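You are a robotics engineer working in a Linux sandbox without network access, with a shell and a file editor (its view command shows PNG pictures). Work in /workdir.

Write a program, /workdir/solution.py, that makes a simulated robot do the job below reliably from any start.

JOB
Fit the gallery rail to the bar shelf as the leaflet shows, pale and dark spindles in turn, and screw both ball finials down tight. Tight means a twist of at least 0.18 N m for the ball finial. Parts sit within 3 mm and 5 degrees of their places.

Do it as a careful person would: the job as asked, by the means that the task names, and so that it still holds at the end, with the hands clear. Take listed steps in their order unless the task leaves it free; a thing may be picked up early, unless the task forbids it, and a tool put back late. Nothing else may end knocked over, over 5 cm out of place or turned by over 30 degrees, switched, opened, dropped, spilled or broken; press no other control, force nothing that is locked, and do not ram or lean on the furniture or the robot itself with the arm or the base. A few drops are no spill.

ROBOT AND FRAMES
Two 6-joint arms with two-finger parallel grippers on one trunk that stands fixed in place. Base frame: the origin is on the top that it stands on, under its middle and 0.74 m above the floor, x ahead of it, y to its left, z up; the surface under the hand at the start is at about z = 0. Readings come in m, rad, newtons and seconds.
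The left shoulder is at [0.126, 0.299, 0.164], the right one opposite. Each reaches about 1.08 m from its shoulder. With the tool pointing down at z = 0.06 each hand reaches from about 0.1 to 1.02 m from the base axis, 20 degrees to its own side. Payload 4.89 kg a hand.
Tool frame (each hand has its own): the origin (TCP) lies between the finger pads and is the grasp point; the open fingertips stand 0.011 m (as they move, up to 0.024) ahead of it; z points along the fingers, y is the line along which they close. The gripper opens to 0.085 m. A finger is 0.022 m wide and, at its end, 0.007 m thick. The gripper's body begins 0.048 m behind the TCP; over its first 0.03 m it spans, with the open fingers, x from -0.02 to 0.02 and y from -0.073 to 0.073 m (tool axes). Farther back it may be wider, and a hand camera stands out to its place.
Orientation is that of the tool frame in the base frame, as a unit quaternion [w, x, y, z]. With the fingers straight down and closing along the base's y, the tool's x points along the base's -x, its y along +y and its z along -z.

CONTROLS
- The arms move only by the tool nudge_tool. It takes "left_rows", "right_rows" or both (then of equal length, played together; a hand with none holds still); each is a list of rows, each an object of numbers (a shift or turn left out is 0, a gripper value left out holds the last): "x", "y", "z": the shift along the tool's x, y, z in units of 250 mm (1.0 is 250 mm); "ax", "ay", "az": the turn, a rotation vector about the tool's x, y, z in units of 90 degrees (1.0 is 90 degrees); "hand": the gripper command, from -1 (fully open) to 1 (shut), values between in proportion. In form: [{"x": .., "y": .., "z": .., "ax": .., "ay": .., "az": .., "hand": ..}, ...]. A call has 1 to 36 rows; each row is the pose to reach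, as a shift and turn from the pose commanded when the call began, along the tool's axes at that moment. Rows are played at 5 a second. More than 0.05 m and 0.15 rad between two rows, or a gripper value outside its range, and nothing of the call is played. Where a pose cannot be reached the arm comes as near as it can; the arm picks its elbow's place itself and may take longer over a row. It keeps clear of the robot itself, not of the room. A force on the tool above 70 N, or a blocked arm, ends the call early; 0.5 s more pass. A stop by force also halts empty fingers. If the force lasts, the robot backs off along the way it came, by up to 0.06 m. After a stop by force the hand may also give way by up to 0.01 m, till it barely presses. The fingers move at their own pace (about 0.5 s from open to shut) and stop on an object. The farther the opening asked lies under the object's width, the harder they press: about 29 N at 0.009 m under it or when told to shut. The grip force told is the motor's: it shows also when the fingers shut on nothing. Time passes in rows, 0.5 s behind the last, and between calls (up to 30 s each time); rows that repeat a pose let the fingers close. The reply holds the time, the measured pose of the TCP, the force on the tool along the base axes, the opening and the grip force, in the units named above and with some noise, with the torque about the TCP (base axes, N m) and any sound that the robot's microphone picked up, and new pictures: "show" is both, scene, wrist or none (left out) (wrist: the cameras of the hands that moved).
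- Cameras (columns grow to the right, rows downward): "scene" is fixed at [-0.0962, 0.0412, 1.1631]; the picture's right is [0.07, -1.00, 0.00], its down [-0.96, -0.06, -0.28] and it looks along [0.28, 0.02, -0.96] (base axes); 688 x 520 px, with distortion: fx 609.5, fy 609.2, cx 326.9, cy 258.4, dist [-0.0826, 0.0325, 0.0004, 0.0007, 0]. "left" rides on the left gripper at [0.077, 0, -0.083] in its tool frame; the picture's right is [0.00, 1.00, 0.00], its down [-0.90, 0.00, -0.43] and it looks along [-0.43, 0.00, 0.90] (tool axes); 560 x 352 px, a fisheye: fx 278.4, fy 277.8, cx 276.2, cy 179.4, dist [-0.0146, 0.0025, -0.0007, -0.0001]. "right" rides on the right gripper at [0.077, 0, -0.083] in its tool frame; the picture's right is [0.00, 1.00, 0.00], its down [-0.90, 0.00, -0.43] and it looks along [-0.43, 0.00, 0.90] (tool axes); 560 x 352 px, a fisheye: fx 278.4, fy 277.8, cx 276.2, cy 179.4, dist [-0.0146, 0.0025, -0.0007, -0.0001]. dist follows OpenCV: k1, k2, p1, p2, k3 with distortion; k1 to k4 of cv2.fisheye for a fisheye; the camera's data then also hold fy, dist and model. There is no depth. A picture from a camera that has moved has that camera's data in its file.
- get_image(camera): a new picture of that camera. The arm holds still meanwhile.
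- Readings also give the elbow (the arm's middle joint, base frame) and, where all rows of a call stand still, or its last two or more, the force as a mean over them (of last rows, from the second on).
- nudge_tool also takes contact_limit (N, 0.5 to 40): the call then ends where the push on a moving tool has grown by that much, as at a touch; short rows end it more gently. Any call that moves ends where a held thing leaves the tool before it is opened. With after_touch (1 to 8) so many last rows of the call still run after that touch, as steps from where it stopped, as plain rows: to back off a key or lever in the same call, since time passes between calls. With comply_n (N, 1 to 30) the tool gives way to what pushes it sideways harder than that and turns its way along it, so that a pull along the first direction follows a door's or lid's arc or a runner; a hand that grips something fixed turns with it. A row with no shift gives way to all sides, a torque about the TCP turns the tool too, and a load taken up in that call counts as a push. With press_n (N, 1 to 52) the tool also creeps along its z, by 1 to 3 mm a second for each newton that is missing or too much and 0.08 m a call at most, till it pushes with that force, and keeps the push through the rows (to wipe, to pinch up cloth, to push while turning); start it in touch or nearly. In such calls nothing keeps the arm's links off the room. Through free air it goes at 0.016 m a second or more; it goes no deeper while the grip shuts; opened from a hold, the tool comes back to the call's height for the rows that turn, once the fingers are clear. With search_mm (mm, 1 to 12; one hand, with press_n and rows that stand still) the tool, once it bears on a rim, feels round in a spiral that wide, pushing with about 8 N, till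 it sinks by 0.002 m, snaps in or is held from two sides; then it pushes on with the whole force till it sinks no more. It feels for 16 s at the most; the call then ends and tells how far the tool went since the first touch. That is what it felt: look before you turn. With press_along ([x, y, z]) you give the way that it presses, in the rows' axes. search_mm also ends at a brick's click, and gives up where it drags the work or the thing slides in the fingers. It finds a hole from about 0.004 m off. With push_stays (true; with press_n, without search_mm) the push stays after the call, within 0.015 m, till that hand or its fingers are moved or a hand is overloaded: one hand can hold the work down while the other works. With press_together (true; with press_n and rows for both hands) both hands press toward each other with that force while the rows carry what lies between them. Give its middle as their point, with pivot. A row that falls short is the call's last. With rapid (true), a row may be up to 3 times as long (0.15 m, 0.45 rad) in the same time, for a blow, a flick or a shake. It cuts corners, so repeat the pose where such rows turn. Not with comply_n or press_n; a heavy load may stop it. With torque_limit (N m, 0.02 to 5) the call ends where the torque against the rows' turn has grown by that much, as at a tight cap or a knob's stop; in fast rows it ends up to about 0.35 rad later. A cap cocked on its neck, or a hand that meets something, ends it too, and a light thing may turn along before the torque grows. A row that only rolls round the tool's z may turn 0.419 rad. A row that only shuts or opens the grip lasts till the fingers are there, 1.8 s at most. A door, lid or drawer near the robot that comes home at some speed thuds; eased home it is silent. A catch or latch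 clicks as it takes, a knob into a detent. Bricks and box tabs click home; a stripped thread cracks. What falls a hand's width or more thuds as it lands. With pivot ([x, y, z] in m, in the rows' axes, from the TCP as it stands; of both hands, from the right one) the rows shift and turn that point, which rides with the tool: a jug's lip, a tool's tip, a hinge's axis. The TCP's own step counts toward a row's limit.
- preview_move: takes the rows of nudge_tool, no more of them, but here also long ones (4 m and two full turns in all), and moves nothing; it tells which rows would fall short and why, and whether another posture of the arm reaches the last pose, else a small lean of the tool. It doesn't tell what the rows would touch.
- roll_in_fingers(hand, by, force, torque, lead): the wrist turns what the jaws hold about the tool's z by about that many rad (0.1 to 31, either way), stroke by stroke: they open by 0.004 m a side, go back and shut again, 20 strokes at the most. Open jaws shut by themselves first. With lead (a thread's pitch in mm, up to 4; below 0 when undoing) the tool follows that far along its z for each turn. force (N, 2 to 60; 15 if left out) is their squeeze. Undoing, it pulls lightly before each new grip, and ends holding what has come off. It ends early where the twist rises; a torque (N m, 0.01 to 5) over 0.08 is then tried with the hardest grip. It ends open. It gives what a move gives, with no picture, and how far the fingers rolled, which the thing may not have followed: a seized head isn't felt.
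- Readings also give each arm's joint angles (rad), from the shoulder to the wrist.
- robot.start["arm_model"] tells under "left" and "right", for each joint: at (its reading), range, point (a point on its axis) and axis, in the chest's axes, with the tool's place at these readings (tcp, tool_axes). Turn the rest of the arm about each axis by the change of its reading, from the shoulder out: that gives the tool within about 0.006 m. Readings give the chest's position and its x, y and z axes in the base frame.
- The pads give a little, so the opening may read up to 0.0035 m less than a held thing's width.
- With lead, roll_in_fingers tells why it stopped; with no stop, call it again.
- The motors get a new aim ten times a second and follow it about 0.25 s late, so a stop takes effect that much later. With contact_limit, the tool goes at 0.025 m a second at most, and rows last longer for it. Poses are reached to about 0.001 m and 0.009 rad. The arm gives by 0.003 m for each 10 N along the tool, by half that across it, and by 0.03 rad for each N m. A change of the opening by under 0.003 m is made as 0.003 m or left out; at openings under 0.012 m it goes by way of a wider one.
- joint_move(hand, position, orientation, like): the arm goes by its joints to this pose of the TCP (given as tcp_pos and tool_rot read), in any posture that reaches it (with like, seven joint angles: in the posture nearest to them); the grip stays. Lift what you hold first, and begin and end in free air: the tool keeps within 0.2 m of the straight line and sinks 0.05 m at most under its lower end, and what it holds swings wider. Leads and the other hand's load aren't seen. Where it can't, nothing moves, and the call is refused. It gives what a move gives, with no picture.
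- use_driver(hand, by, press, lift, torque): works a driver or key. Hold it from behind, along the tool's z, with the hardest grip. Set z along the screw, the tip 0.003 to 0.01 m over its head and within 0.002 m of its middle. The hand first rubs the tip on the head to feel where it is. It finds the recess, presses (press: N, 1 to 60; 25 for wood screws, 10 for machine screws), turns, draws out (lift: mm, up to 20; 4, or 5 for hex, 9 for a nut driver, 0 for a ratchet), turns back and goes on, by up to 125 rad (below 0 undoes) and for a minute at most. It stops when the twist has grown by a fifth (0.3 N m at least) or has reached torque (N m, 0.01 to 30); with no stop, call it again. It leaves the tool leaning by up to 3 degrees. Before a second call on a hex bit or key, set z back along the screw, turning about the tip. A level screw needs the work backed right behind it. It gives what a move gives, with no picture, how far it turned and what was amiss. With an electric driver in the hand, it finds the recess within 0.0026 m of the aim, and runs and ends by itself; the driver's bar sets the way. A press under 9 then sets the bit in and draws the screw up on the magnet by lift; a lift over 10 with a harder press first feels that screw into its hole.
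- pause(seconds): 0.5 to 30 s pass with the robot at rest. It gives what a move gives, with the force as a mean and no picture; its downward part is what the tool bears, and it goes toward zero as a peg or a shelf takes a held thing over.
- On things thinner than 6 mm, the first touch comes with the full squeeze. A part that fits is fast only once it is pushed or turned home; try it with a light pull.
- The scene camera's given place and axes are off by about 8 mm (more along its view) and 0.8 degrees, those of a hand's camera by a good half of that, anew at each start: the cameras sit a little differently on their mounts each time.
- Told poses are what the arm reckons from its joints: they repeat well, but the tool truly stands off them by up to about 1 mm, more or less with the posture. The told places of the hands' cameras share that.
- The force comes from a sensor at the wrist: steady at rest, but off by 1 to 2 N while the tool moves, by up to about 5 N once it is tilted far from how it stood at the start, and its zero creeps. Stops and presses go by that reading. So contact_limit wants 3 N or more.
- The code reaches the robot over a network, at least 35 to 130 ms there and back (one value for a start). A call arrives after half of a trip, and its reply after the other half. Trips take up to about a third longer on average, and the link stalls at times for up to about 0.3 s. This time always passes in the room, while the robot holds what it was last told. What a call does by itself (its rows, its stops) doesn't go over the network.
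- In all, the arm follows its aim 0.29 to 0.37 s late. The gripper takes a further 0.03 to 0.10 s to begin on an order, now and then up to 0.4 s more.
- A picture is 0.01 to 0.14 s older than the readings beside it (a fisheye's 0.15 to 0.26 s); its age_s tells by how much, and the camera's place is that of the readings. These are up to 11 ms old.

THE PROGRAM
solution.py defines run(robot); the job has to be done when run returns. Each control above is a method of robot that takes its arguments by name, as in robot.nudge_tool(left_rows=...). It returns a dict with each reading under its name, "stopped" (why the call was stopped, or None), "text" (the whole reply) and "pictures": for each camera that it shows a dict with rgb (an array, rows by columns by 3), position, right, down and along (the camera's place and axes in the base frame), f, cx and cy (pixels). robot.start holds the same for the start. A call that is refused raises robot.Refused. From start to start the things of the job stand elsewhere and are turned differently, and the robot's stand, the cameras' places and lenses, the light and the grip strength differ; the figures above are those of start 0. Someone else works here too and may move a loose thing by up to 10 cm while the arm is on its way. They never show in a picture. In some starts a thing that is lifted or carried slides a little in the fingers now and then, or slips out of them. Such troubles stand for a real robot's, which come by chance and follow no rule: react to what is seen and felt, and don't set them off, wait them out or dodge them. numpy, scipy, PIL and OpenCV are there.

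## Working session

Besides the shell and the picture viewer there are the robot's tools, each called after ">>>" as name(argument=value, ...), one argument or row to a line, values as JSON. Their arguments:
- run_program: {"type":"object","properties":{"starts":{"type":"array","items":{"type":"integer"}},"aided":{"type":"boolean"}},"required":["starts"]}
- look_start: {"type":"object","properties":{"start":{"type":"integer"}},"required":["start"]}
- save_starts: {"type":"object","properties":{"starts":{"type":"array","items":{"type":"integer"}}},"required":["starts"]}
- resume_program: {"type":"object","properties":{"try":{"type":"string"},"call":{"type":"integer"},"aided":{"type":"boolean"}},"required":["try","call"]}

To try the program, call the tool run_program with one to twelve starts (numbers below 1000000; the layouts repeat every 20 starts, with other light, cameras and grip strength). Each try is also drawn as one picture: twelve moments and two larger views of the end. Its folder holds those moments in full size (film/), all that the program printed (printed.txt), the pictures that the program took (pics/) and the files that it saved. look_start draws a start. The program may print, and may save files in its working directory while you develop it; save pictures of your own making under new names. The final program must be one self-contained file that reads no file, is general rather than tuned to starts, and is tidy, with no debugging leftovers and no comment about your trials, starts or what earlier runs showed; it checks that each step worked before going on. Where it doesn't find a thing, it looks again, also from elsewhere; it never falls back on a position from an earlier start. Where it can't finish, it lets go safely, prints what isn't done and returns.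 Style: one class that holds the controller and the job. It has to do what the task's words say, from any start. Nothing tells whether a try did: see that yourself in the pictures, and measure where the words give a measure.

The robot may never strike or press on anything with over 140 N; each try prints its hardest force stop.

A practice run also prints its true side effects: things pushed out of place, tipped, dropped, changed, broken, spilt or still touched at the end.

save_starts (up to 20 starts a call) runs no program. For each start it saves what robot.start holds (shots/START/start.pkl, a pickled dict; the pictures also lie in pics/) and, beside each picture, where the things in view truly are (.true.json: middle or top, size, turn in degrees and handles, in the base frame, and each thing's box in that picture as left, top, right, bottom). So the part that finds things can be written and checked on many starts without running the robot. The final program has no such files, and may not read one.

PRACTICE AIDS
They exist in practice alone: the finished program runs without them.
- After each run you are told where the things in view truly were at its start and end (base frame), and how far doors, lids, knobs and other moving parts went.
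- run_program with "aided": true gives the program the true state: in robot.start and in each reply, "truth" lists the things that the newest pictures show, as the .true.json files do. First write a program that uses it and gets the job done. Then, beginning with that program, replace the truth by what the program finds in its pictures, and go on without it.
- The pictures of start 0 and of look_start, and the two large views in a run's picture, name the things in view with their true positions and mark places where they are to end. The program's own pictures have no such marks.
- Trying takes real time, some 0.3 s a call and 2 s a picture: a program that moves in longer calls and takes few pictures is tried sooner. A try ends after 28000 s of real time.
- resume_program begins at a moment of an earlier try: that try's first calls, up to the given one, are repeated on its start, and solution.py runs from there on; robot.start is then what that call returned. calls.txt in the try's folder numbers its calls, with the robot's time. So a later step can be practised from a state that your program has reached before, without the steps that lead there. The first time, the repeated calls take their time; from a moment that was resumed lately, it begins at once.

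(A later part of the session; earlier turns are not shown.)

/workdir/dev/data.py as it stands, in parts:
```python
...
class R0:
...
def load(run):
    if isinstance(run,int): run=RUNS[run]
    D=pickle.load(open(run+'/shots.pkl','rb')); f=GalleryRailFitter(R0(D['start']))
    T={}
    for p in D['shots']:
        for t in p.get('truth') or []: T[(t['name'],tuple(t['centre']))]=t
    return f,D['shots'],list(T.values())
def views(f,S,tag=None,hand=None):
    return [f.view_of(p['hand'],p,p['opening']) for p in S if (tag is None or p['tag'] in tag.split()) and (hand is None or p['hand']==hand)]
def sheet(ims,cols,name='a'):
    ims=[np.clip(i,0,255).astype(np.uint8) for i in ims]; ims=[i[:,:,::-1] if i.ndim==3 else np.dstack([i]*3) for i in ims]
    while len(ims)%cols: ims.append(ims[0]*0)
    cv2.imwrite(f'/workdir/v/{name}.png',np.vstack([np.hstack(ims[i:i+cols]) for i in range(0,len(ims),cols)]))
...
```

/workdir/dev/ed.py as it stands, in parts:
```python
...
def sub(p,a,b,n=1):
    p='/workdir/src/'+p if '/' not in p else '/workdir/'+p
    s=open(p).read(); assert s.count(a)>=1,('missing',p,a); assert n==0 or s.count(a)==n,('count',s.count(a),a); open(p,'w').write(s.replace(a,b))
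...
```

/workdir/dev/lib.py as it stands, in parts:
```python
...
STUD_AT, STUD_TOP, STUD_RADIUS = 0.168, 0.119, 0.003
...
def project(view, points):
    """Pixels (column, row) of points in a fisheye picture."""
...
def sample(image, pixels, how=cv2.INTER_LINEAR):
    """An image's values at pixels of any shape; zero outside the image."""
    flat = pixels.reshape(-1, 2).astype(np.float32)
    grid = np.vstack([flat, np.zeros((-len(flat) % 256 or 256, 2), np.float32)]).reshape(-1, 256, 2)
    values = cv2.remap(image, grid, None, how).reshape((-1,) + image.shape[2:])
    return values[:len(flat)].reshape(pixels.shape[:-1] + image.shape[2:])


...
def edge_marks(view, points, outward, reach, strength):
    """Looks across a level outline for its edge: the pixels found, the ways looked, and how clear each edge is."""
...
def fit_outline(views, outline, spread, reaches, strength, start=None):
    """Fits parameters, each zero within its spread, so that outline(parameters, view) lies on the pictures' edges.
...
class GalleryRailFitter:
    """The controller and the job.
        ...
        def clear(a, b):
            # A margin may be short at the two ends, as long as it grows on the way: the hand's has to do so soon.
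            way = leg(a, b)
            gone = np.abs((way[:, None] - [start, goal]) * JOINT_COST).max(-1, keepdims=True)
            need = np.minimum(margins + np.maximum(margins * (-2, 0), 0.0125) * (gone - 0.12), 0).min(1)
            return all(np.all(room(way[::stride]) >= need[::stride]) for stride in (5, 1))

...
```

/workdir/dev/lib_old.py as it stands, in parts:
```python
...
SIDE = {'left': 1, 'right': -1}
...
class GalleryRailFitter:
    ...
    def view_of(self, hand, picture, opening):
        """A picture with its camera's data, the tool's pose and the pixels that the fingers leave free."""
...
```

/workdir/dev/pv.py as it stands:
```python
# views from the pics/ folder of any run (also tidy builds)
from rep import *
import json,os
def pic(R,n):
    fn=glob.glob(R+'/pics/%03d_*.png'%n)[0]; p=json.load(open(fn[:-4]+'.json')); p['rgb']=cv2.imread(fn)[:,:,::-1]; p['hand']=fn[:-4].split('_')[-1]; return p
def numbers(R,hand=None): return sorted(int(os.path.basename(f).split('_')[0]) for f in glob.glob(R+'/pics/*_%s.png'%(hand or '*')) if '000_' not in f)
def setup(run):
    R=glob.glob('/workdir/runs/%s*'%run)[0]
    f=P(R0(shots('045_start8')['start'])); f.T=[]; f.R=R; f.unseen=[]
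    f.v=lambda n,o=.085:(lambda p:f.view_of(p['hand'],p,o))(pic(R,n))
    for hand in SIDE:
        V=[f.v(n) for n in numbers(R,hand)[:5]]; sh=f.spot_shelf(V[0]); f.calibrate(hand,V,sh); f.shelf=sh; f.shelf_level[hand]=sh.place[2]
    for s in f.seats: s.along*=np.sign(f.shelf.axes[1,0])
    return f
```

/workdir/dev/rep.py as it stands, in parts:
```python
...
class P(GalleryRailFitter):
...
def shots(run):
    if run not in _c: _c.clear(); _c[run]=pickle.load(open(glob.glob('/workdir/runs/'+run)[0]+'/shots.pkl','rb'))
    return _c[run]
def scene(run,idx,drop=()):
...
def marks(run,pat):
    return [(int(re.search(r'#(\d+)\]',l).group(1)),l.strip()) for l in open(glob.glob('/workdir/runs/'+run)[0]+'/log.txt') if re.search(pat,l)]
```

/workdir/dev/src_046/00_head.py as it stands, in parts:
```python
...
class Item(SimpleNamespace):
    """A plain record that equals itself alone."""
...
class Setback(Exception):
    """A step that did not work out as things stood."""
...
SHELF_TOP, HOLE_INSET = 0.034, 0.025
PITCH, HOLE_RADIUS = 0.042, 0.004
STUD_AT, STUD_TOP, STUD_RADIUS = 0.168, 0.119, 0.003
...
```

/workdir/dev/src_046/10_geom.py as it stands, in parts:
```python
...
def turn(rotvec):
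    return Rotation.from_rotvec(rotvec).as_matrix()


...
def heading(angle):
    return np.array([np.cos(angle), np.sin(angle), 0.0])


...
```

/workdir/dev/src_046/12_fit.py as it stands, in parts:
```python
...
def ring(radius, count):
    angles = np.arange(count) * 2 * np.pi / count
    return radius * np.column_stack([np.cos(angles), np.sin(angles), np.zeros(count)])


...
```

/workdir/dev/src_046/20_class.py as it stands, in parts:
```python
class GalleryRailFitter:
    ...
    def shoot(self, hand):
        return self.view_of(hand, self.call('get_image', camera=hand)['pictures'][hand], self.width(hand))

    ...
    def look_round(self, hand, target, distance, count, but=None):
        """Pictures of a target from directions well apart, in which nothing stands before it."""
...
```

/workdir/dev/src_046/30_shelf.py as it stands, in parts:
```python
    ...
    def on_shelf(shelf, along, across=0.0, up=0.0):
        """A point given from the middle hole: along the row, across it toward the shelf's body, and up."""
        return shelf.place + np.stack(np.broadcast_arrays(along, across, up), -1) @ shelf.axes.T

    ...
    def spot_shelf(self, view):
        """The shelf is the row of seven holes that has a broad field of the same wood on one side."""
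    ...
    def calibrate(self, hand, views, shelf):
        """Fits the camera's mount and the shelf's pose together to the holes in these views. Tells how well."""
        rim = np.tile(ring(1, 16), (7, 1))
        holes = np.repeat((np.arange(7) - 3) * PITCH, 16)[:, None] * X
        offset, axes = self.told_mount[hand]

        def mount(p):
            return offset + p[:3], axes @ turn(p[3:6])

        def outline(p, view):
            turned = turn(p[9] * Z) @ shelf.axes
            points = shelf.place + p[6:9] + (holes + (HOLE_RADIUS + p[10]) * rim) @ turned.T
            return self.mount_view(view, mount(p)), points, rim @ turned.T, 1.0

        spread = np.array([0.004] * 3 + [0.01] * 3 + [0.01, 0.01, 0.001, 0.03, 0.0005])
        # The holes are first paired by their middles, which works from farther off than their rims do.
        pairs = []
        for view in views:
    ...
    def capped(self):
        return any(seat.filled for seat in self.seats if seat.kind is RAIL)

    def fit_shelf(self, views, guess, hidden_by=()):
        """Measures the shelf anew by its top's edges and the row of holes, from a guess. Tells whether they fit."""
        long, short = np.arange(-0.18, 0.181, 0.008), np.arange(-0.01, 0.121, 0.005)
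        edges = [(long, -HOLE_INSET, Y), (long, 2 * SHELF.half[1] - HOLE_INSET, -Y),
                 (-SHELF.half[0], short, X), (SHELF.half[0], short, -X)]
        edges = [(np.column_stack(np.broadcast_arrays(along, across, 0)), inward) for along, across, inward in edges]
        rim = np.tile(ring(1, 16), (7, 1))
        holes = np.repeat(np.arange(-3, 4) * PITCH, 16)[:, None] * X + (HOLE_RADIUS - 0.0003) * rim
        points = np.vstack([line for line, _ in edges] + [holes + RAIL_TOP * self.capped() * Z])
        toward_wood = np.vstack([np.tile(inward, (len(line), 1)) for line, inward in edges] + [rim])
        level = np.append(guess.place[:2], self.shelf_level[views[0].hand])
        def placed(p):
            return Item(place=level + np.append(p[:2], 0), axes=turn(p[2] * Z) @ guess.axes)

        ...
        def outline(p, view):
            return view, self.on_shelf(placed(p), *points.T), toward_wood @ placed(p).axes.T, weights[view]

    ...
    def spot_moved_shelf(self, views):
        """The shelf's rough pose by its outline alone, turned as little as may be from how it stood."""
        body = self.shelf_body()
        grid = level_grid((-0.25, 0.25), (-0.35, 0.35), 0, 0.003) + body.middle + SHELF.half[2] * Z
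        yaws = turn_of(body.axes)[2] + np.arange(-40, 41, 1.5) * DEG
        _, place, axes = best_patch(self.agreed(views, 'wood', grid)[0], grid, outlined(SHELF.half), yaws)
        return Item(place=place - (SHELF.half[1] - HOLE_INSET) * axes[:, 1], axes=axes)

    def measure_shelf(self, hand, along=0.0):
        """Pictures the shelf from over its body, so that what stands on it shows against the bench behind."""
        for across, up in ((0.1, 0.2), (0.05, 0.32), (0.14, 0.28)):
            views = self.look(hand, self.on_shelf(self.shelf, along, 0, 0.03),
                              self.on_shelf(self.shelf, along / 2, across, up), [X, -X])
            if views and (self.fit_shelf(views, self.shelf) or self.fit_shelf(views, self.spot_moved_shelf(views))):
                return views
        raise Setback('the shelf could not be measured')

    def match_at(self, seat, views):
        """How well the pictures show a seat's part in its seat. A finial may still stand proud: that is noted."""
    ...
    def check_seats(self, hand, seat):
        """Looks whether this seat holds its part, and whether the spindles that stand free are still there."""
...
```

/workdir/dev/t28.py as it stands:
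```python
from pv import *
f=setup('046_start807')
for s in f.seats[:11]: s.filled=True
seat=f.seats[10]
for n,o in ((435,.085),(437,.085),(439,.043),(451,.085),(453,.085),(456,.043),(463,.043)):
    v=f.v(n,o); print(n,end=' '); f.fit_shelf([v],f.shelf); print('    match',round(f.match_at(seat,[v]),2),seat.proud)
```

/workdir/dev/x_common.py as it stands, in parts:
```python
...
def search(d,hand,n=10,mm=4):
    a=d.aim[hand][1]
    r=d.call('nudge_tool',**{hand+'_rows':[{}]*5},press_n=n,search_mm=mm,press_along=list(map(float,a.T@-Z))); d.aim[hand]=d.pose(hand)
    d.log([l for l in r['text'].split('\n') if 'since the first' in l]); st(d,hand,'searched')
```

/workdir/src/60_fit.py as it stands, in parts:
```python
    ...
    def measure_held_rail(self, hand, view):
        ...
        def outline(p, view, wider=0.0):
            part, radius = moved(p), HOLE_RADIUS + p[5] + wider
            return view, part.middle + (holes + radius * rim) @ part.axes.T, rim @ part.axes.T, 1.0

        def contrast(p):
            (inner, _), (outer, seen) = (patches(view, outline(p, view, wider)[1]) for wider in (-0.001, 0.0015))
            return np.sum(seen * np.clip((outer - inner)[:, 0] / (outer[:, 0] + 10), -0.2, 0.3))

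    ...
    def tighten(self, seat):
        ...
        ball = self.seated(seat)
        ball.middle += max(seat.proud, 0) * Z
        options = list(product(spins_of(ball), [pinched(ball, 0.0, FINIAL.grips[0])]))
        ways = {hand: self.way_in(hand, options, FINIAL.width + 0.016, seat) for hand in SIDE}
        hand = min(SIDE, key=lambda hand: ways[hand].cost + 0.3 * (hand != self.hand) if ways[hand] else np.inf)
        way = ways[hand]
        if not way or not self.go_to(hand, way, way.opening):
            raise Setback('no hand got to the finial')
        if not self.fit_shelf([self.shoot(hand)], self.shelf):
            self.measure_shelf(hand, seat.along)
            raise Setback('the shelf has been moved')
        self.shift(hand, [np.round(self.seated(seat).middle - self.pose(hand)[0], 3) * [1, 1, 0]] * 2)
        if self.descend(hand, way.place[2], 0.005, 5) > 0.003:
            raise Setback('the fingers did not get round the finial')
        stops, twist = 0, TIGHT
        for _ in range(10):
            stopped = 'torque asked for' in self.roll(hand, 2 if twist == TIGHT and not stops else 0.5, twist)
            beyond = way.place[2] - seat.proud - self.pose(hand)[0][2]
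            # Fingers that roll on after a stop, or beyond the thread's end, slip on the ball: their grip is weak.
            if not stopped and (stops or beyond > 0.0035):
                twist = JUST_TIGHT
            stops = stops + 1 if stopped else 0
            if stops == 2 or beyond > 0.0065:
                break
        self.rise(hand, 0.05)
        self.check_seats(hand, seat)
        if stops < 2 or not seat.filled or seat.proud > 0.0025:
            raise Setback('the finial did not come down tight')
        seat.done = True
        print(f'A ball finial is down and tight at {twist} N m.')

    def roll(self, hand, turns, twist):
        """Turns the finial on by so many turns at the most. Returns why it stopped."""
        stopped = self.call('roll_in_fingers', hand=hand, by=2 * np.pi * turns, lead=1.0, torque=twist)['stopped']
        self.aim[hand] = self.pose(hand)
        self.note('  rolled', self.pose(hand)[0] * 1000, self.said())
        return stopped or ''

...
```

```bash
cd /workdir/dev && cat ed.py && cat tp.py | head -40 && cp lib.py lib_old.py && python - <<'E'
from ed import sub
sub('30_shelf.py','''        def outline(p, view):
            return view, self.on_shelf(placed(p), *points.T), toward_wood @ placed(p).axes.T, weights[view]

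        p, share = fit_outline(views, outline, np.array([0.005, 0.005, 0.03]), (6, 3, 1.5, 1.5), darker_inside)
''','''        def outline(p, view):
            # The rail has some play, and may stand a little high at either end.
            play = (points[:, 2:] > 0) * (p[3:6] + p[6] * points[:, :1] * Z)
            return view, self.on_shelf(placed(p), *(points + play).T), toward_wood @ placed(p).axes.T, weights[view]

        spread = np.array([0.005, 0.005, 0.03, 0.0001, 0.0001, 0.0003, 0.002])
        p, share = fit_outline(views, outline, spread, (6, 3, 1.5, 1.5), darker_inside)
''')
E
bash mk.sh job.py; python t28.py | tail -14
cat > t30.py <<'E'
# capped shelf fits: share and error at the stud, old against new
from rep import *
import lib_old,sys
rows=[]
for run in sorted(glob.glob('/workdir/runs/04[245]_*'))+sorted(glob.glob('/workdir/runs/0[34]*_start*[02468]7')):
    run=run.split('/')[-1]
    try: S=shots(run)['shots']
    except Exception: continue
    M=[i-1 for i,l in marks(run,r'\] shelf ')]
    for i in M:
        f,V=scene(run,[i])
        if not f.capped(): continue
        posts=[t['centre'] for t in f.T if t['name']=='end post' and abs(t['centre'][2]-.064)<.002]
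        if not posts: continue
        t=min(posts,key=lambda c:np.linalg.norm(V[0].place-c)); r=[]
        g=f.shelf
        for fn in (lib_old.GalleryRailFitter.fit_shelf,GalleryRailFitter.fit_shelf):
            got=[]; f.note=lambda *a:got.append(a); f.shelf=g; fn(f,V,g)
            e=min(np.linalg.norm((f.on_shelf(f.shelf,a)-t)[:2]) for a in (-STUD_AT,STUD_AT))
            r+=[got[0][1],e*1000]
        rows.append(r)
rows=np.array(rows); print(len(rows)); print(np.percentile(rows,[0,2,10,50,90,98,100],axis=0))
E
time python t30.py
```

```text
import sys
def sub(p,a,b,n=1):
    p='/workdir/src/'+p if '/' not in p else '/workdir/'+p
    s=open(p).read(); assert s.count(a)>=1,('missing',p,a); assert n==0 or s.count(a)==n,('count',s.count(a),a); open(p,'w').write(s.replace(a,b))
def between(p,a,b,new):
    p='/workdir/src/'+p if '/' not in p else '/workdir/'+p
    s=open(p).read(); i=s.index(a); j=s.index(b,i) if b else len(s); open(p,'w').write(s[:i]+new+s[j:])
# offline planner test on the survey data
from data import *
import time,sys
class P(GalleryRailFitter):
    def note(s,*a): pass
    def describe(s,p): return ''
import data; data.GalleryRailFitter=P
def world(n):
    f,S,T=load(n)
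    for hand in SIDE:
        f.shelf=f.spot_shelf(views(f,S,'over',hand)[0]); f.calibrate(hand,views(f,S,'over cal',hand),f.shelf); f.shelf_level[hand]=.034
    for s in f.seats: s.along*=np.sign(f.shelf.axes[1,0])
    t=[t for t in T if 'leaflet' in t['name']][0]; ax=turn(t['yaw']*DEG*Z); L=ax@turn(-LEAFLET_LEAN*X)
    f.leaflet=box(np.array(t['centre'])*[1,1,0]-.0965*ax[:,1]+L@[0,.08,.143],L,[.44,.172,.3]); f.unseen=[]
    for tags,st in (('parts',STRETCHES[0]),('spin rail',STRETCHES[1])):
        V=views(f,S,tags); c=np.append(st[1],.02)
        if tags!='parts': f.detect_rail(V,c,st[2])
        for k in ((POST,FINIAL) if tags=='parts' else (PALE,DARK)): f.detect_turned(k,V,c,st[2],f.missing(k))
        f.map_clutter(V,c,st[2])
    for h in SIDE: f.state[h+'_joint angles']=np.insert(PARKED,2,0)
    return f
if __name__=='__main__':
  for n in map(int,sys.argv[1:]):
    f=world(n); f.hand='right'; s='%d n%d'%(n,len(f.loose)); t0=time.time(); tm=0
    for seat in f.seats:
        s+=' '+seat.kind.name.split()[-1][0].upper()
        for it in range(4):
            parts=[p for p in f.loose if p.kind is seat.kind]
            if not parts: s+=' NONE'; break
            part=min(parts,key=lambda p:(p is not getattr(f,'last',None),p.middle[1]*(1 if seat.kind in(PALE,DARK) else -1))); t1=time.time()
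            m=f.next_move(SIDE,part,seat); tm=max(tm,time.time()-t1); f.loose.remove(part)
            if not m: s+=' FAIL'; break
            w=m.take; f.hand=m.hand; lean=np.arctan2(w.hold.axes[0,2],-w.hold.axes[2,2])/DEG
            s+=' %s%d/%.1f'%(m.hand[0],round(lean),w.cost)+('' if w.fits else '*')
            if m.seat: break
            g=m.goal
            if g.kind is RAIL_ON_EDGE: g=resting(RAIL,g.middle,1)[0]
            f.loose.append(g); f.last=g
        seat.filled=True
    print(s,'%.0fs max %.1f'%(time.time()-t0,tm),flush=True)
435 shelf 0.64 [-1.6966 -0.8926 -0.8882] 1.16
    match 0.71 0.006
437 shelf 0.85 [-1.0643 -1.6029 -0.8882] 0.53
    match 0.79 0.006
439 shelf 0.78 [-0.1397  0.3265  0.    ] 0.18
    match 0.78 0.006
451 shelf 0.6 [-1.1014  1.4808  0.    ] 0.41
    match 0.72 -0.001
453 shelf 0.84 [-0.8958  1.3013  0.    ] -0.32
    match 0.79 0.002
456 shelf 0.74 [ 0.1656 -0.2246  0.    ] 0.37
    match 0.77 -0.001
463 shelf 0.75 [-0.2239  0.434   0.    ] 0.03
    match 0.78 -0.001
339
[[0.34   0.0489 0.3    0.0965]
 [0.36   0.1619 0.33   0.1689]
 [0.39   0.3795 0.388  0.3954]
 [0.69   0.5625 0.69   0.5625]
 [0.82   1.2954 0.82   1.2739]
 [0.85   2.2409 0.86   1.9926]
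 [0.96   4.4083 0.96   4.4074]]
real	0m29.711s
user	0m27.638s
sys	0m1.732s
```

```bash
cd /workdir && python - <<'E'
import glob,re,numpy as np
A=[];B=[];low={}
for fn in sorted(glob.glob('runs/04[0-5]_*/log.txt')+glob.glob('runs/03[5-9]_*/log.txt')):
    cap=False
    for l in open(fn):
        if 'STEP ball' in l: cap=True
        m=re.search(r'\] shelf ([\d.]+)',l)
        if m:
            s=float(m.group(1)); (A if cap else B).append(s)
            if s<.72: low.setdefault(fn.split('/')[1].replace('start',''),[]).append(('c' if cap else '')+str(s))
for v in (A,B): print(len(v),np.percentile(v,[0,1,2,5,10,50,90]))
print(low)
E
```

```text
306 [0.09  0.151 0.203 0.63  0.67  0.76  0.845]
907 [0.06  0.12  0.14  0.353 0.44  0.96  0.99 ]
{'037_511': ['c0.69'], '037_602': ['c0.7'], '038_503': ['c0.28', 'c0.15', 'c0.71'], '038_505': ['c0.63', 'c0.2', 'c0.71', 'c0.69'], '038_507': ['c0.58', 'c0.17', 'c0.58', 'c0.15', 'c0.67', 'c0.65', 'c0.13'], '038_519': ['c0.7'], '038_536': ['c0.69', 'c0.71'], '038_600': ['c0.71', 'c0.7', 'c0.68', 'c0.69', 'c0.69'], '038_604': ['c0.69', 'c0.7', 'c0.67'], '038_614': ['c0.7', 'c0.63', 'c0.17'], '039_617': ['c0.71', 'c0.71', 'c0.71', 'c0.71', 'c0.71'], '044_15': ['c0.71', 'c0.67'], '044_503': ['0.71'], '044_506': ['c0.69'], '044_513': ['c0.64', 'c0.26', 'c0.65', 'c0.67', 'c0.71'], '044_600': ['0.71', 'c0.68', 'c0.68', 'c0.62', 'c0.23', 'c0.7', 'c0.69'], '044_601': ['c0.66', 'c0.71'], '044_602': ['c0.7', 'c0.71'], '044_617': ['0.71'], '044_717': ['0.38', '0.11', '0.58', '0.21', '0.6', '0.37', '0.42', '0.39', '0.13', '0.6', '0.21', '0.62', '0.36', '0.45', '0.36', '0.06', '0.57', '0.21', '0.62', '0.35', '0.43', '0.39', '0.12', '0.55', '0.22', '0.62', '0.37', '0.42', '0.39', '0.12', '0.61', '0.23', '0.61', '0.36', '0.44', '0.38', '0.12', '0.57',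 '0.2', '0.62', '0.37', '0.44', '0.37', '0.12', '0.57', '0.22', '0.62', '0.39', '0.41', '0.36', '0.12', '0.56', '0.2', '0.58', '0.35', '0.43', '0.34', '0.13', '0.6', '0.22', '0.63', '0.39', '0.41', '0.37', '0.1', '0.56', '0.22', '0.58', '0.36', '0.42', '0.35', '0.1', '0.58', '0.2', '0.6', '0.38', '0.43', '0.38', '0.13', '0.61', '0.2', '0.59', '0.08', '0.42', '0.38', '0.12', '0.61', '0.19', '0.6', '0.36', '0.42', '0.37', '0.12', '0.58', '0.21', '0.62', '0.36', '0.44', '0.38', '0.15', '0.6', '0.2', '0.63', '0.35', '0.45', '0.39', '0.13', '0.58', '0.22', '0.6', '0.2', '0.43', '0.38', '0.12', '0.61', '0.21', '0.6', '0.37', '0.41', '0.38', '0.14', '0.58', '0.2', '0.58', '0.1', '0.42', '0.38', '0.14', '0.59', '0.2', '0.59', '0.38'], '044_8': ['c0.64', 'c0.09', 'c0.68'], '045_503': ['c0.67'], '045_513': ['c0.71', 'c0.7', 'c0.7', 'c0.67'], '045_601': ['c0.62', 'c0.23', 'c0.71'], '045_617': ['c0.69', 'c0.7', 'c0.67'], '045_701': ['c0.71', 'c0.69'], '045_703': ['c0.69', 'c0.7', 'c0.67', 'c0.7'], '045_708': ['c0.65', 'c0.7', 'c0.69'], '045_717': ['0.7', 'c0.7', 'c0.65', 'c0.68'], '045_8': ['c0.69']}
```

```bash
cd /workdir/dev && grep calibrated ../runs/045_start8/log.txt | cut -c1-200; grep -h "rail in hand" ../runs/045_*/log.txt | cut -c1-100 | head -5; cat > t30.py <<'E'
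# capped shelf fits: share and error at the stud, old against new
from rep import *
import lib_old,lib,sys,os
if not os.path.exists('/tmp/capped.pkl'):
  C=[]
  for run in sorted(glob.glob('/workdir/runs/04[45]_*'))+sorted(glob.glob('/workdir/runs/038_*')):
    run=run.split('/')[-1]
    if '044_start717' in run: continue
    S=shots(run)['shots']; lev={}
    for h in SIDE:
        f=P(R0(shots(run)['start'])); f.quiet=True; V=[f.view_of(h,q,q['opening']) for q in [q for q in S if q['hand']==h][:5]]; sh=f.spot_shelf(V[0]); f.calibrate(h,V,sh); lev[h]=sh.place[2]
    first=marks(run,'STEP ball')
    for i in sorted({i-1 for i,l in marks(run,r'\] shelf ') if first and i>=first[0][0]}):
        f,V=scene(run,[i]); f.shelf_level=lev; del V[0].shares
        posts=[t['centre'] for t in f.T if t['name']=='end post' and abs(t['centre'][2]-.064)<.002]
        if f.capped() and posts: C.append((run,i,f.shelf,lev,[s.filled for s in f.seats],V,min(posts,key=lambda c:np.linalg.norm(V[0].place-c))))
  pickle.dump(C,open('/tmp/capped.pkl','wb'))
C=pickle.load(open('/tmp/capped.pkl','rb')); rows=[]; st=shots('045_start8')['start']; ps=[]
orig=lib.fit_outline
def spy(*a):
    r=orig(*a); ps.append(r[0]); return r
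lib.fit_outline=spy
for run,i,g,lev,filled,V,t in C:
    f=P(R0(st)); f.shelf_level=lev; r=[]
    for s,x in zip(f.seats,filled): s.filled=x; s.along*=np.sign(g.axes[1,0])
    for fn in (lib_old.GalleryRailFitter.fit_shelf,GalleryRailFitter.fit_shelf):
        got=[]; f.note=lambda *a:got.append(a); f.shelf=g; fn(f,V,g)
        r+=[got[0][1],1000*min(np.linalg.norm((f.on_shelf(f.shelf,a)-t)[:2]) for a in (-STUD_AT,STUD_AT))]
    rows.append(r)
rows=np.array(rows); print(len(rows)); print(np.percentile(rows,[0,2,10,50,90,98,100],axis=0).T); print(np.percentile(np.array(ps)[:,3:]*1000,[5,50,95],axis=0))
E
python - <<'E'
from ed import sub
sub('30_shelf.py','(p[3:6] + p[6] * points[:, :1] * Z)','(p[3:6] + p[6] * points[:, :1] * Z + p[7] * toward_wood)')
sub('30_shelf.py','0.0003, 0.002])','0.0003, 0.002, 0.0004])')
E
bash mk.sh job.py; time python t30.py
```

```text
[17 63 #5] calibrated left 0.9981 [-1.   3.1 -3.1  2.9 -0.9  8.   0.3  3.7 -0.  -7.3 -0.2] [0.2 0.1 0. ]
[39 138 #14] calibrated right 0.9962 [ 7.5 -0.8 -3.4  0.3  3.   1.4 -7.   0.6 -0.4  1.6 -0.4] [0.2 0.1 0. ]
[318 900 #93]   rail in hand [-0.   0.1  0.8 -0.   0.1  0.2] 0.93
[323 913 #94]   rail in hand [-0.  -0.1  0.3 -0.1 -0.1  0.2] 0.96
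[325 918 #95]   rail in hand [ 0.1  0.1 -0.1 -1.1 -0.2  0.2] 0.94
[306 816 #89]   rail in hand [ 0.3  0.3  0.1 -0.1 -0.1  0.4] 0.94
[319 838 #89]   rail in hand [ 0.3  0.5  0.7  0.7 -0.2  0.3] 0.95
285
[[0.28   0.5936 0.67   0.76   0.84   0.89   0.96  ]
 [0.0489 0.114  0.2773 0.7493 1.456  3.0405 6.7018]
 [0.51   0.6972 0.85   0.96   0.99   1.     1.    ]
 [0.0304 0.1097 0.2865 0.7365 1.4469 2.0124 4.0759]]
[[-0.0427 -0.0504 -0.2048 -1.0667  0.2935]
 [ 0.0073 -0.0053  0.0156  0.0105  0.5305]
 [ 0.0502  0.0154  0.2924  1.008   0.6113]]
real	0m23.391s
user	0m20.652s
sys	0m2.771s
```

```bash
cd /workdir/dev && python - <<'E'
from ed import sub
sub('30_shelf.py','(p[3:6] + p[6] * points[:, :1] * Z + p[7] * toward_wood)','(p[3:6] + p[6] * points[:, :1] * Z)')
sub('30_shelf.py','0.0003, 0.002, 0.0004])','0.0003, 0.002])')
sub('30_shelf.py','''        rim = np.tile(ring(1, 16), (7, 1))
        holes = np.repeat(np.arange(-3, 4) * PITCH, 16)[:, None] * X + (HOLE_RADIUS - 0.0003) * rim
''','''        rim, radius = np.tile(ring(1, 16), (7, 1)), RAIL_HOLE_RADIUS if self.capped() else HOLE_RADIUS
        holes = np.repeat(np.arange(-3, 4) * PITCH, 16)[:, None] * X + radius * rim
''')
sub('00_head.py','PITCH, HOLE_RADIUS = 0.042, 0.004','PITCH, HOLE_RADIUS, RAIL_HOLE_RADIUS = 0.042, 0.0037, 0.00425')
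sub('60_fit.py','HOLE_RADIUS + p[5] + wider','RAIL_HOLE_RADIUS + p[5] + wider')
sub('60_fit.py','for wider in (-0.001, 0.0015))','for wider in (-0.0012, 0.0012))')
E
grep -n "HOLE_RADIUS" ../src/*.py | cut -c1-150; bash mk.sh job.py; echo "print([(c[0],c[1],r.round(2)) for c,r in zip(C,rows) if r[2]<.78 or r[3]>2.2])" >> t30.py; python t30.py;  python t28.py | tail -14 | paste - -
```

```text
../src/00_head.py:48:PITCH, HOLE_RADIUS, RAIL_HOLE_RADIUS = 0.042, 0.0037, 0.00425
../src/30_shelf.py:39:            points = shelf.place + p[6:9] + (holes + (HOLE_RADIUS + p[10]) * rim) @ turned.T
../src/30_shelf.py:90:        rim, radius = np.tile(ring(1, 16), (7, 1)), RAIL_HOLE_RADIUS if self.capped() else HOLE_RADIUS
../src/60_fit.py:136:            part, radius = moved(p), RAIL_HOLE_RADIUS + p[5] + wider
285
[[0.28   0.5936 0.67   0.76   0.84   0.89   0.96  ]
 [0.0489 0.114  0.2773 0.7493 1.456  3.0405 6.7018]
 [0.41   0.6208 0.85   0.96   0.99   1.     1.    ]
 [0.0317 0.1145 0.291  0.7442 1.4639 2.7701 6.894 ]]
[[-0.0422 -0.0502 -0.2034 -1.037 ]
 [ 0.0072 -0.0056  0.0128  0.0246]
 [ 0.0495  0.0159  0.2855  1.0022]]
[('044_start15', 98, array([0.72, 3.02, 0.93, 3.15])), ('044_start503', 119, array([0.68, 0.99, 0.72, 0.96])), ('044_start506', 119, array([0.51, 1.06, 0.55, 1.06])), ('044_start513', 115, array([0.8 , 0.62, 0.51, 6.89])), ('044_start601', 100, array([0.62, 1.29, 0.73, 0.65])), ('044_start602', 115, array([0.66, 4.05, 0.72, 4.97])), ('045_start513', 89, array([0.78, 2.72, 0.97, 2.59])), ('045_start601', 116, array([0.69, 1.85, 0.75, 1.45])), ('045_start8', 108, array([0.61, 0.79, 0.64, 0.79])), ('038_start503', 112, array([0.28, 6.7 , 0.41, 6.7 ])), ('038_start601', 100, array([0.56, 0.32, 0.55, 0.32])), ('038_start601', 112, array([0.71, 0.24, 0.72, 0.23])), ('038_start604',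 106, array([0.87, 3.31, 0.86, 3.3 ])), ('038_start604', 108, array([0.92, 3.71, 0.9 , 3.76])), ('038_start609', 95, array([0.57, 1.  , 0.58, 1.  ])), ('038_start612', 104, array([0.6 , 1.37, 0.53, 1.37]))]
435 shelf 0.88 [-1.5995 -0.5414 -0.8833] 0.98	    match 0.7 0.006
437 shelf 0.98 [ 0.6177 -0.7659  0.    ] -0.4	    match 0.79 0.007000000000000001
439 shelf 0.9 [-0.4382  0.1902  0.    ] 0.15	    match 0.78 0.006
451 shelf 0.75 [-0.3154  1.8249  0.    ] -0.35	    match 0.7 0.001
453 shelf 0.94 [-0.2662 -0.5064  0.    ] 0.01	    match 0.79 0.003
456 shelf 0.75 [-0.0455 -0.2314  0.    ] 0.18	    match 0.77 0.0
463 shelf 0.75 [-0.2188  0.3385  0.    ] 0.02	    match 0.78 0.0
```

```bash
cd /workdir/dev && cat > t31.py <<'E'
# capped shelf fit from wrong guesses
from rep import *
C=pickle.load(open('/tmp/capped.pkl','rb')); st=shots('045_start8')['start']; rng=np.random.default_rng(0)
for size in (.004,.008,.015):
  R=[]
  for run,i,g,lev,filled,V,t in C[::4]:
    f=P(R0(st)); f.shelf_level=lev; f.quiet=True
    for s,x in zip(f.seats,filled): s.filled=x; s.along*=np.sign(g.axes[1,0])
    f.shelf=g0=Item(place=g.place+size*heading(rng.uniform(0,6.3)),axes=turn(rng.normal(0,size/.3)*Z)@g.axes)
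    a=f.fit_shelf(V,g0)
    b=a or any(f.fit_shelf(V,Item(place=g0.place+d,axes=g0.axes)) for d in np.vstack([ring(.006,6),ring(.012,12)]))
    e=1000*min(np.linalg.norm((f.on_shelf(f.shelf,a)-t)[:2]) for a in (-STUD_AT,STUD_AT))
    R.append((a,b,b and e>3))
  print(size,np.mean(R,0))
E
time python t31.py
```

```text
0.004 [0.9028 1.     0.0278]
0.008 [0.4306 1.     0.0556]
0.015 [0.0417 0.9028 0.0417]
real	0m11.381s
user	0m11.281s
sys	0m0.300s
```

```bash
cd /workdir/dev && python - <<'E'
from ed import sub
sub('30_shelf.py','''        spread = np.array([0.005, 0.005, 0.03, 0.0001, 0.0001, 0.0003, 0.002])
        p, share = fit_outline(views, outline, spread, (6, 3, 1.5, 1.5), darker_inside)
''','''        spread, fits = np.array([0.005, 0.005, 0.03, 0.0001, 0.0001, 0.0003, 0.002]), []
        for shift in np.vstack([np.zeros(3), ring(0.006, 6), ring(0.012, 12)]):
            if all(share < 0.8 for _, share in fits):
                fits.append(fit_outline(views, outline, spread, (6, 3, 1.5, 1.5), darker_inside, np.pad(shift, (0, 4))))
        p, share = max(fits, key=lambda fit: fit[1])
''')
sub('60_fit.py','''        if not self.fit_shelf([self.shoot(hand)], self.shelf):
            self.measure_shelf(hand, seat.along)
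            raise Setback('the shelf has been moved')
''','''        if not self.fit_shelf([self.shoot(hand)], self.shelf):
            self.blocked.append((way.place, way.axes))
            self.measure_shelf(hand, seat.along)
            raise Setback('the shelf was not seen where it had been')
''')
sub('60_fit.py','''                    return view
                self.measure_shelf(hand, seat.along)
''','''                    return view
                self.blocked.append((way.place, way.axes))
                self.measure_shelf(hand, seat.along)
''')
sub('60_fit.py','''        self.check_seats(hand, seat)
        if stops < 2 or not seat.filled''','''        self.check_seats(hand, seat)
        # One picture from high above tells little of a height.
        if seat.proud > 0.0025:
            self.match_at(seat, self.measure_shelf(hand) + self.look_round(hand, ball.middle, 0.18, 3, seat))
        if stops < 2 or not seat.filled''')
E
bash mk.sh job.py; python t30.py | cut -c1-900; python t28.py | tail -14 | paste - -; sed -i 's/^    b=a or.*/    b=a/' t31.py; python t31.py
```

```text
285
[[ 0.28    0.5936  0.67    0.76    0.84    0.89    0.96  ]
 [ 0.0489  0.114   0.2773  0.7493  1.456   3.0405  6.7018]
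 [ 0.55    0.7436  0.85    0.96    0.99    1.      1.    ]
 [ 0.0317  0.1145  0.2874  0.744   1.4743  2.7701 11.9211]]
[[-0.0345 -0.043  -0.1704 -0.7456]
 [ 0.001  -0.0004  0.0046  0.    ]
 [ 0.0468  0.0153  0.2516  0.8093]]
[('044_start15', 98, array([0.72, 3.02, 0.93, 3.15])), ('044_start503', 119, array([0.68, 0.99, 0.75, 0.97])), ('044_start506', 119, array([0.51, 1.06, 0.55, 1.06])), ('044_start601', 100, array([0.62, 1.29, 0.76, 0.63])), ('044_start602', 115, array([0.66, 4.05, 0.72, 4.97])), ('045_start513', 89, array([0.78, 2.72, 0.97, 2.59])), ('045_start601', 116, array([0.69, 1.85, 0.76, 1.49])), ('045_start8', 108, array([0.61, 0.79, 0.64, 0.79])), ('038_start601', 100, array([ 0.56,  0.32,  0.73, 11.92])), ('038_start601', 112, array([0.71, 0.24, 0.73, 0.23])), ('038_start604', 106, array([0.87, 3.31, 0.86, 3.3 ])), ('038_start604', 108, array([0.92, 3.71, 0.9 , 3.76])), ('038_start609', 95, array([0.57, 1.  , 0.8 , 9.43])), ('038_start612', 104, array([0.6 , 1.37, 0.64, 1.37]))]
435 shelf 0.88 [-1.5995 -0.5414 -0.8833] 0.98	    match 0.7 0.006
437 shelf 0.98 [ 0.6177 -0.7659  0.    ] -0.4	    match 0.79 0.007000000000000001
439 shelf 0.9 [-0.4382  0.1902  0.    ] 0.15	    match 0.78 0.006
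451 shelf 0.76 [-0.9853  1.3203  0.    ] 0.26	    match 0.69 0.0
453 shelf 0.95 [ 0.4043 -0.0065  0.    ] -0.59	    match 0.79 0.003
456 shelf 0.85 [0.0522 0.0183 0.    ] 0.1	    match 0.77 0.0
463 shelf 0.82 [-0.3649 -0.0444  0.    ] 0.15	    match 0.78 0.0
0.004 [1.     1.     0.0278]
0.008 [1.     1.     0.0556]
0.015 [0.9028 0.9028 0.0278]
```

```bash
cd /workdir/dev && cat > t32.py <<'E'
from rep import *
import lib
C=pickle.load(open('/tmp/capped.pkl','rb')); st=shots('045_start8')['start']; ims=[]
orig=lib.fit_outline; got=[]
def spy(views,outline,spread,reaches,strength,start=None):
    p,sh=orig(views,outline,spread,reaches,strength,start)
    v,pts,out,w=outline(p,views[0]); px,ac,cl=edge_marks(v,pts,out,1.5,strength); q=project(v,pts); im=v.rgb.copy()
    for a,b,c,ww,d in zip(q,px,cl,w,ac):
        if ww and sample(v.free,a[None])[0]>.99: cv2.circle(im,tuple((a+.5).astype(int)),1,(0,255,0) if c>.3 and abs((a-b)@d)<1 else (255,0,0),-1)
    got.append((sh,im)); return p,sh
lib.fit_outline=spy
for run,i,g,lev,filled,V,t in C:
    if (run,i) not in (('038_start601',100),('038_start609',95),('044_start506',119),('044_start602',115)): continue
    f=P(R0(st)); f.shelf_level=lev; got.clear()
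    for s,x in zip(f.seats,filled): s.filled=x; s.along*=np.sign(g.axes[1,0])
    f.shelf=g; print(run,i,end=' '); f.fit_shelf(V,g); ims.append(max(got,key=lambda g:g[0])[1]); print([l for k,l in marks(run,r'\] shelf ') if k==i+1])
sheet(ims,2)
E
python t32.py
```

```text
044_start506 119 shelf 0.55 [ 1.006   0.5811 -0.1182] -0.18
['[453 1384 #120] shelf 0.69 [ 1.2  0.7 -0.1] -0.08']
044_start602 115 shelf 0.72 [ 0.3816  4.922  -0.2666] 0.15
['[409 1246 #116] shelf 0.89 [ 0.3 -0.  -0.3] 0.25']
038_start601 100 shelf 0.73 [ 0.715  11.8015 -0.5112] -0.09
['[347 942 #101] shelf 0.89 [ 0.5 -0.  -0.5] -0.08']
038_start609 95 shelf 0.8 [-0.2756 10.3351 -0.0243] -0.39
['[333 884 #96] shelf 0.89 [ 0.3  0.  -0. ] -0.48']
```

View /workdir/v/a.png

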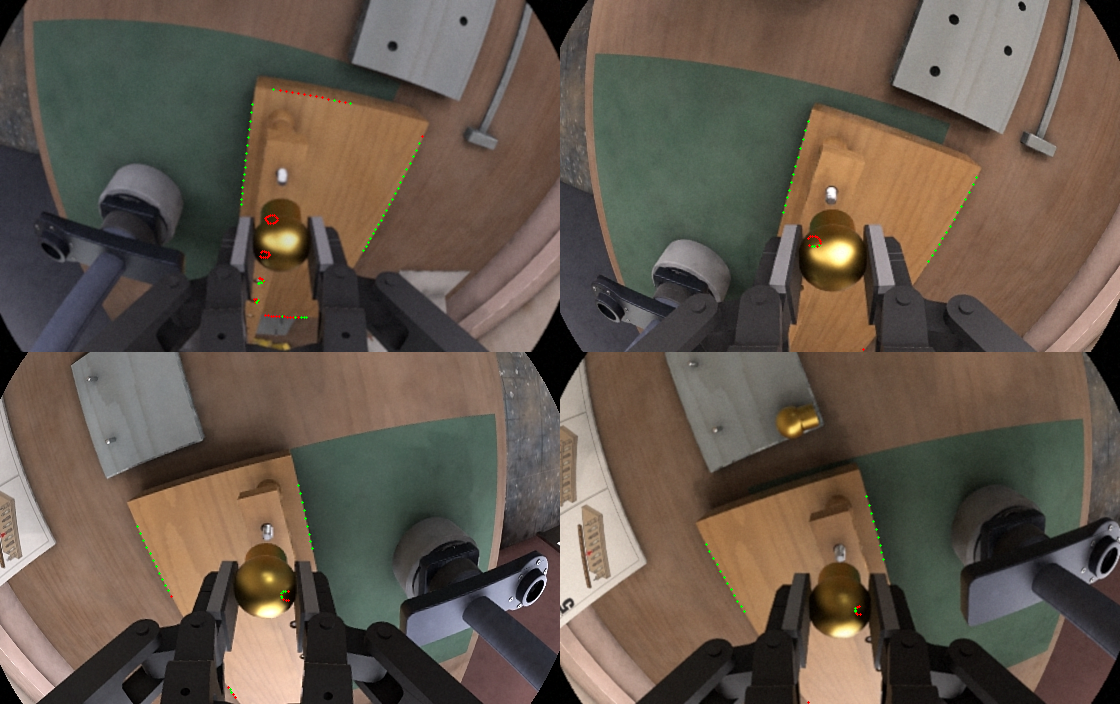

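```bash
cd /workdir/dev && python - <<'E'
from ed import sub
sub('30_shelf.py','''    def fit_shelf(self, views, guess, hidden_by=()):
        """Measures the shelf anew by its top's edges and the row of holes, from a guess. Tells whether they fit."""
''','''    def fit_shelf(self, views, guess, hidden_by=(), shifts=()):
        """Measures the shelf anew by its top's edges and the row of holes. Tells whether they fit.

        The fit starts from a guess and, if that does poorly, from these shifts of it as well.
        """
''')
sub('30_shelf.py','for shift in np.vstack([np.zeros(3), ring(0.006, 6), ring(0.012, 12)]):','for shift in (np.zeros(3), *shifts):')
sub('30_shelf.py','''        for across, up in ((0.1, 0.2), (0.05, 0.32), (0.14, 0.28)):
''','''        shifts = [*ring(0.006, 6), *ring(0.012, 12)]
        for across, up in ((0.1, 0.2), (0.05, 0.32), (0.14, 0.28)):
''')
sub('30_shelf.py','''            if views and (self.fit_shelf(views, self.shelf) or self.fit_shelf(views, self.spot_moved_shelf(views))):
''','''            if views and (self.fit_shelf(views, self.shelf, shifts=shifts)
                          or self.fit_shelf(views, self.spot_moved_shelf(views), shifts=shifts)):
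''')
E
bash mk.sh job.py; cat > t33.py <<'E'
from pv import *
f=setup('046_start818'); ims=[]
for n in (222,228,242,247,256,262):
    v=f.v(n); im=cv2.resize(v.rgb,None,fx=2,fy=2,interpolation=cv2.INTER_CUBIC)
    def poly(P,c): cv2.polylines(im,[(project(v,P)*2).astype(np.int32)],True,c,1)
    for z in (0,.05): poly(ring(.052,40)+z*Z,(255,255,0))
    for z in (.06,.1): poly(np.vstack([np.linspace(a,b,10) for a,b in zip(*(lambda q:(q,np.roll(q,1,0)))(np.array([(.07,.05,z),(.07,-.05,z),(-.07,-.05,z),(-.07,.05,z)])))][::-1]),(255,0,255))
    c=(project(v,np.array([.03,0,.03]))*2).astype(int); ims.append(cv2.getRectSubPix(im,(400,360),tuple(map(float,c)))); print(n,v.eye.round(2))
sheet(ims,3)
E
python t33.py | tail -6 | paste -s
```

```text
222 [0.17 0.2  0.2 ]	228 [0.12 0.07 0.2 ]	242 [ 0.12 -0.1   0.18]	247 [0.17 0.06 0.18]	256 [0.12 0.1  0.18]	262 [ 0.12 -0.1   0.18]
```

View /workdir/v/a.png

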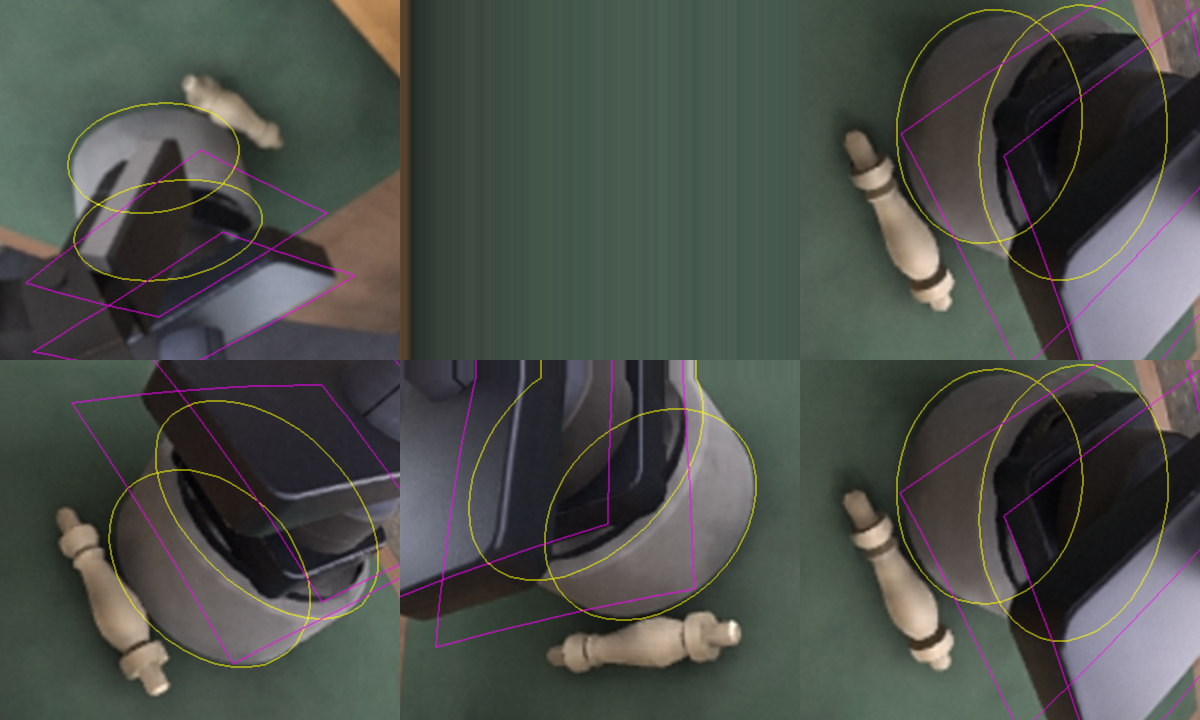

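```bash
cd /workdir/dev && cat > t34.py <<'E'
from pv import *
P.quiet=True
f=setup('046_start818')
def px(n,x,y):
    v=f.v(n); c=(project(v,np.array([.03,0,.03]))*2).astype(int); return v,(c-[200,180]+[x,y])/2
for obs in ([px(222,333,277),px(242,266,262)],[px(247,275,137),px(256,130,190)]):
    r=least_squares(lambda p:np.concatenate([project(v,p)-q for v,q in obs]),[.06,0,.1]); print(r.x,r.fun)
ims=[]
for run,i in (('038_start601',100),('038_start609',95),('044_start506',119),('044_start602',115)):
    g,V=scene(run,[i]); v=V[0]; im=cv2.resize(v.rgb,None,fx=1.5,fy=1.5,interpolation=cv2.INTER_CUBIC)
    def poly(P,c): cv2.polylines(im,[(project(v,P)*1.5).astype(np.int32)],True,c,1)
    for z in (0,.05): poly(ring(.052,40)+z*Z,(255,255,0))
    for z in (.085,.105): poly(np.vstack([np.linspace(a,b,10) for a,b in zip(*(lambda q:(q,np.roll(q,1,0)))(np.array([(.07,.032,z),(.07,-.032,z),(-.07,-.032,z),(-.07,.032,z)])))][::-1]),(255,0,255))
    c=(project(v,np.array([0,0,.07]))*1.5).astype(int); ims.append(cv2.getRectSubPix(im,(340,280),tuple(map(float,c))))
sheet(ims,4)
E
python t34.py
```

```text
[ 0.0695 -0.0235  0.1064] [-0.6218  1.3703 -0.674   0.148 ]
[0.0652 0.0236 0.0971] [-3.4361  6.0807 -5.2739 -3.9542]
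```

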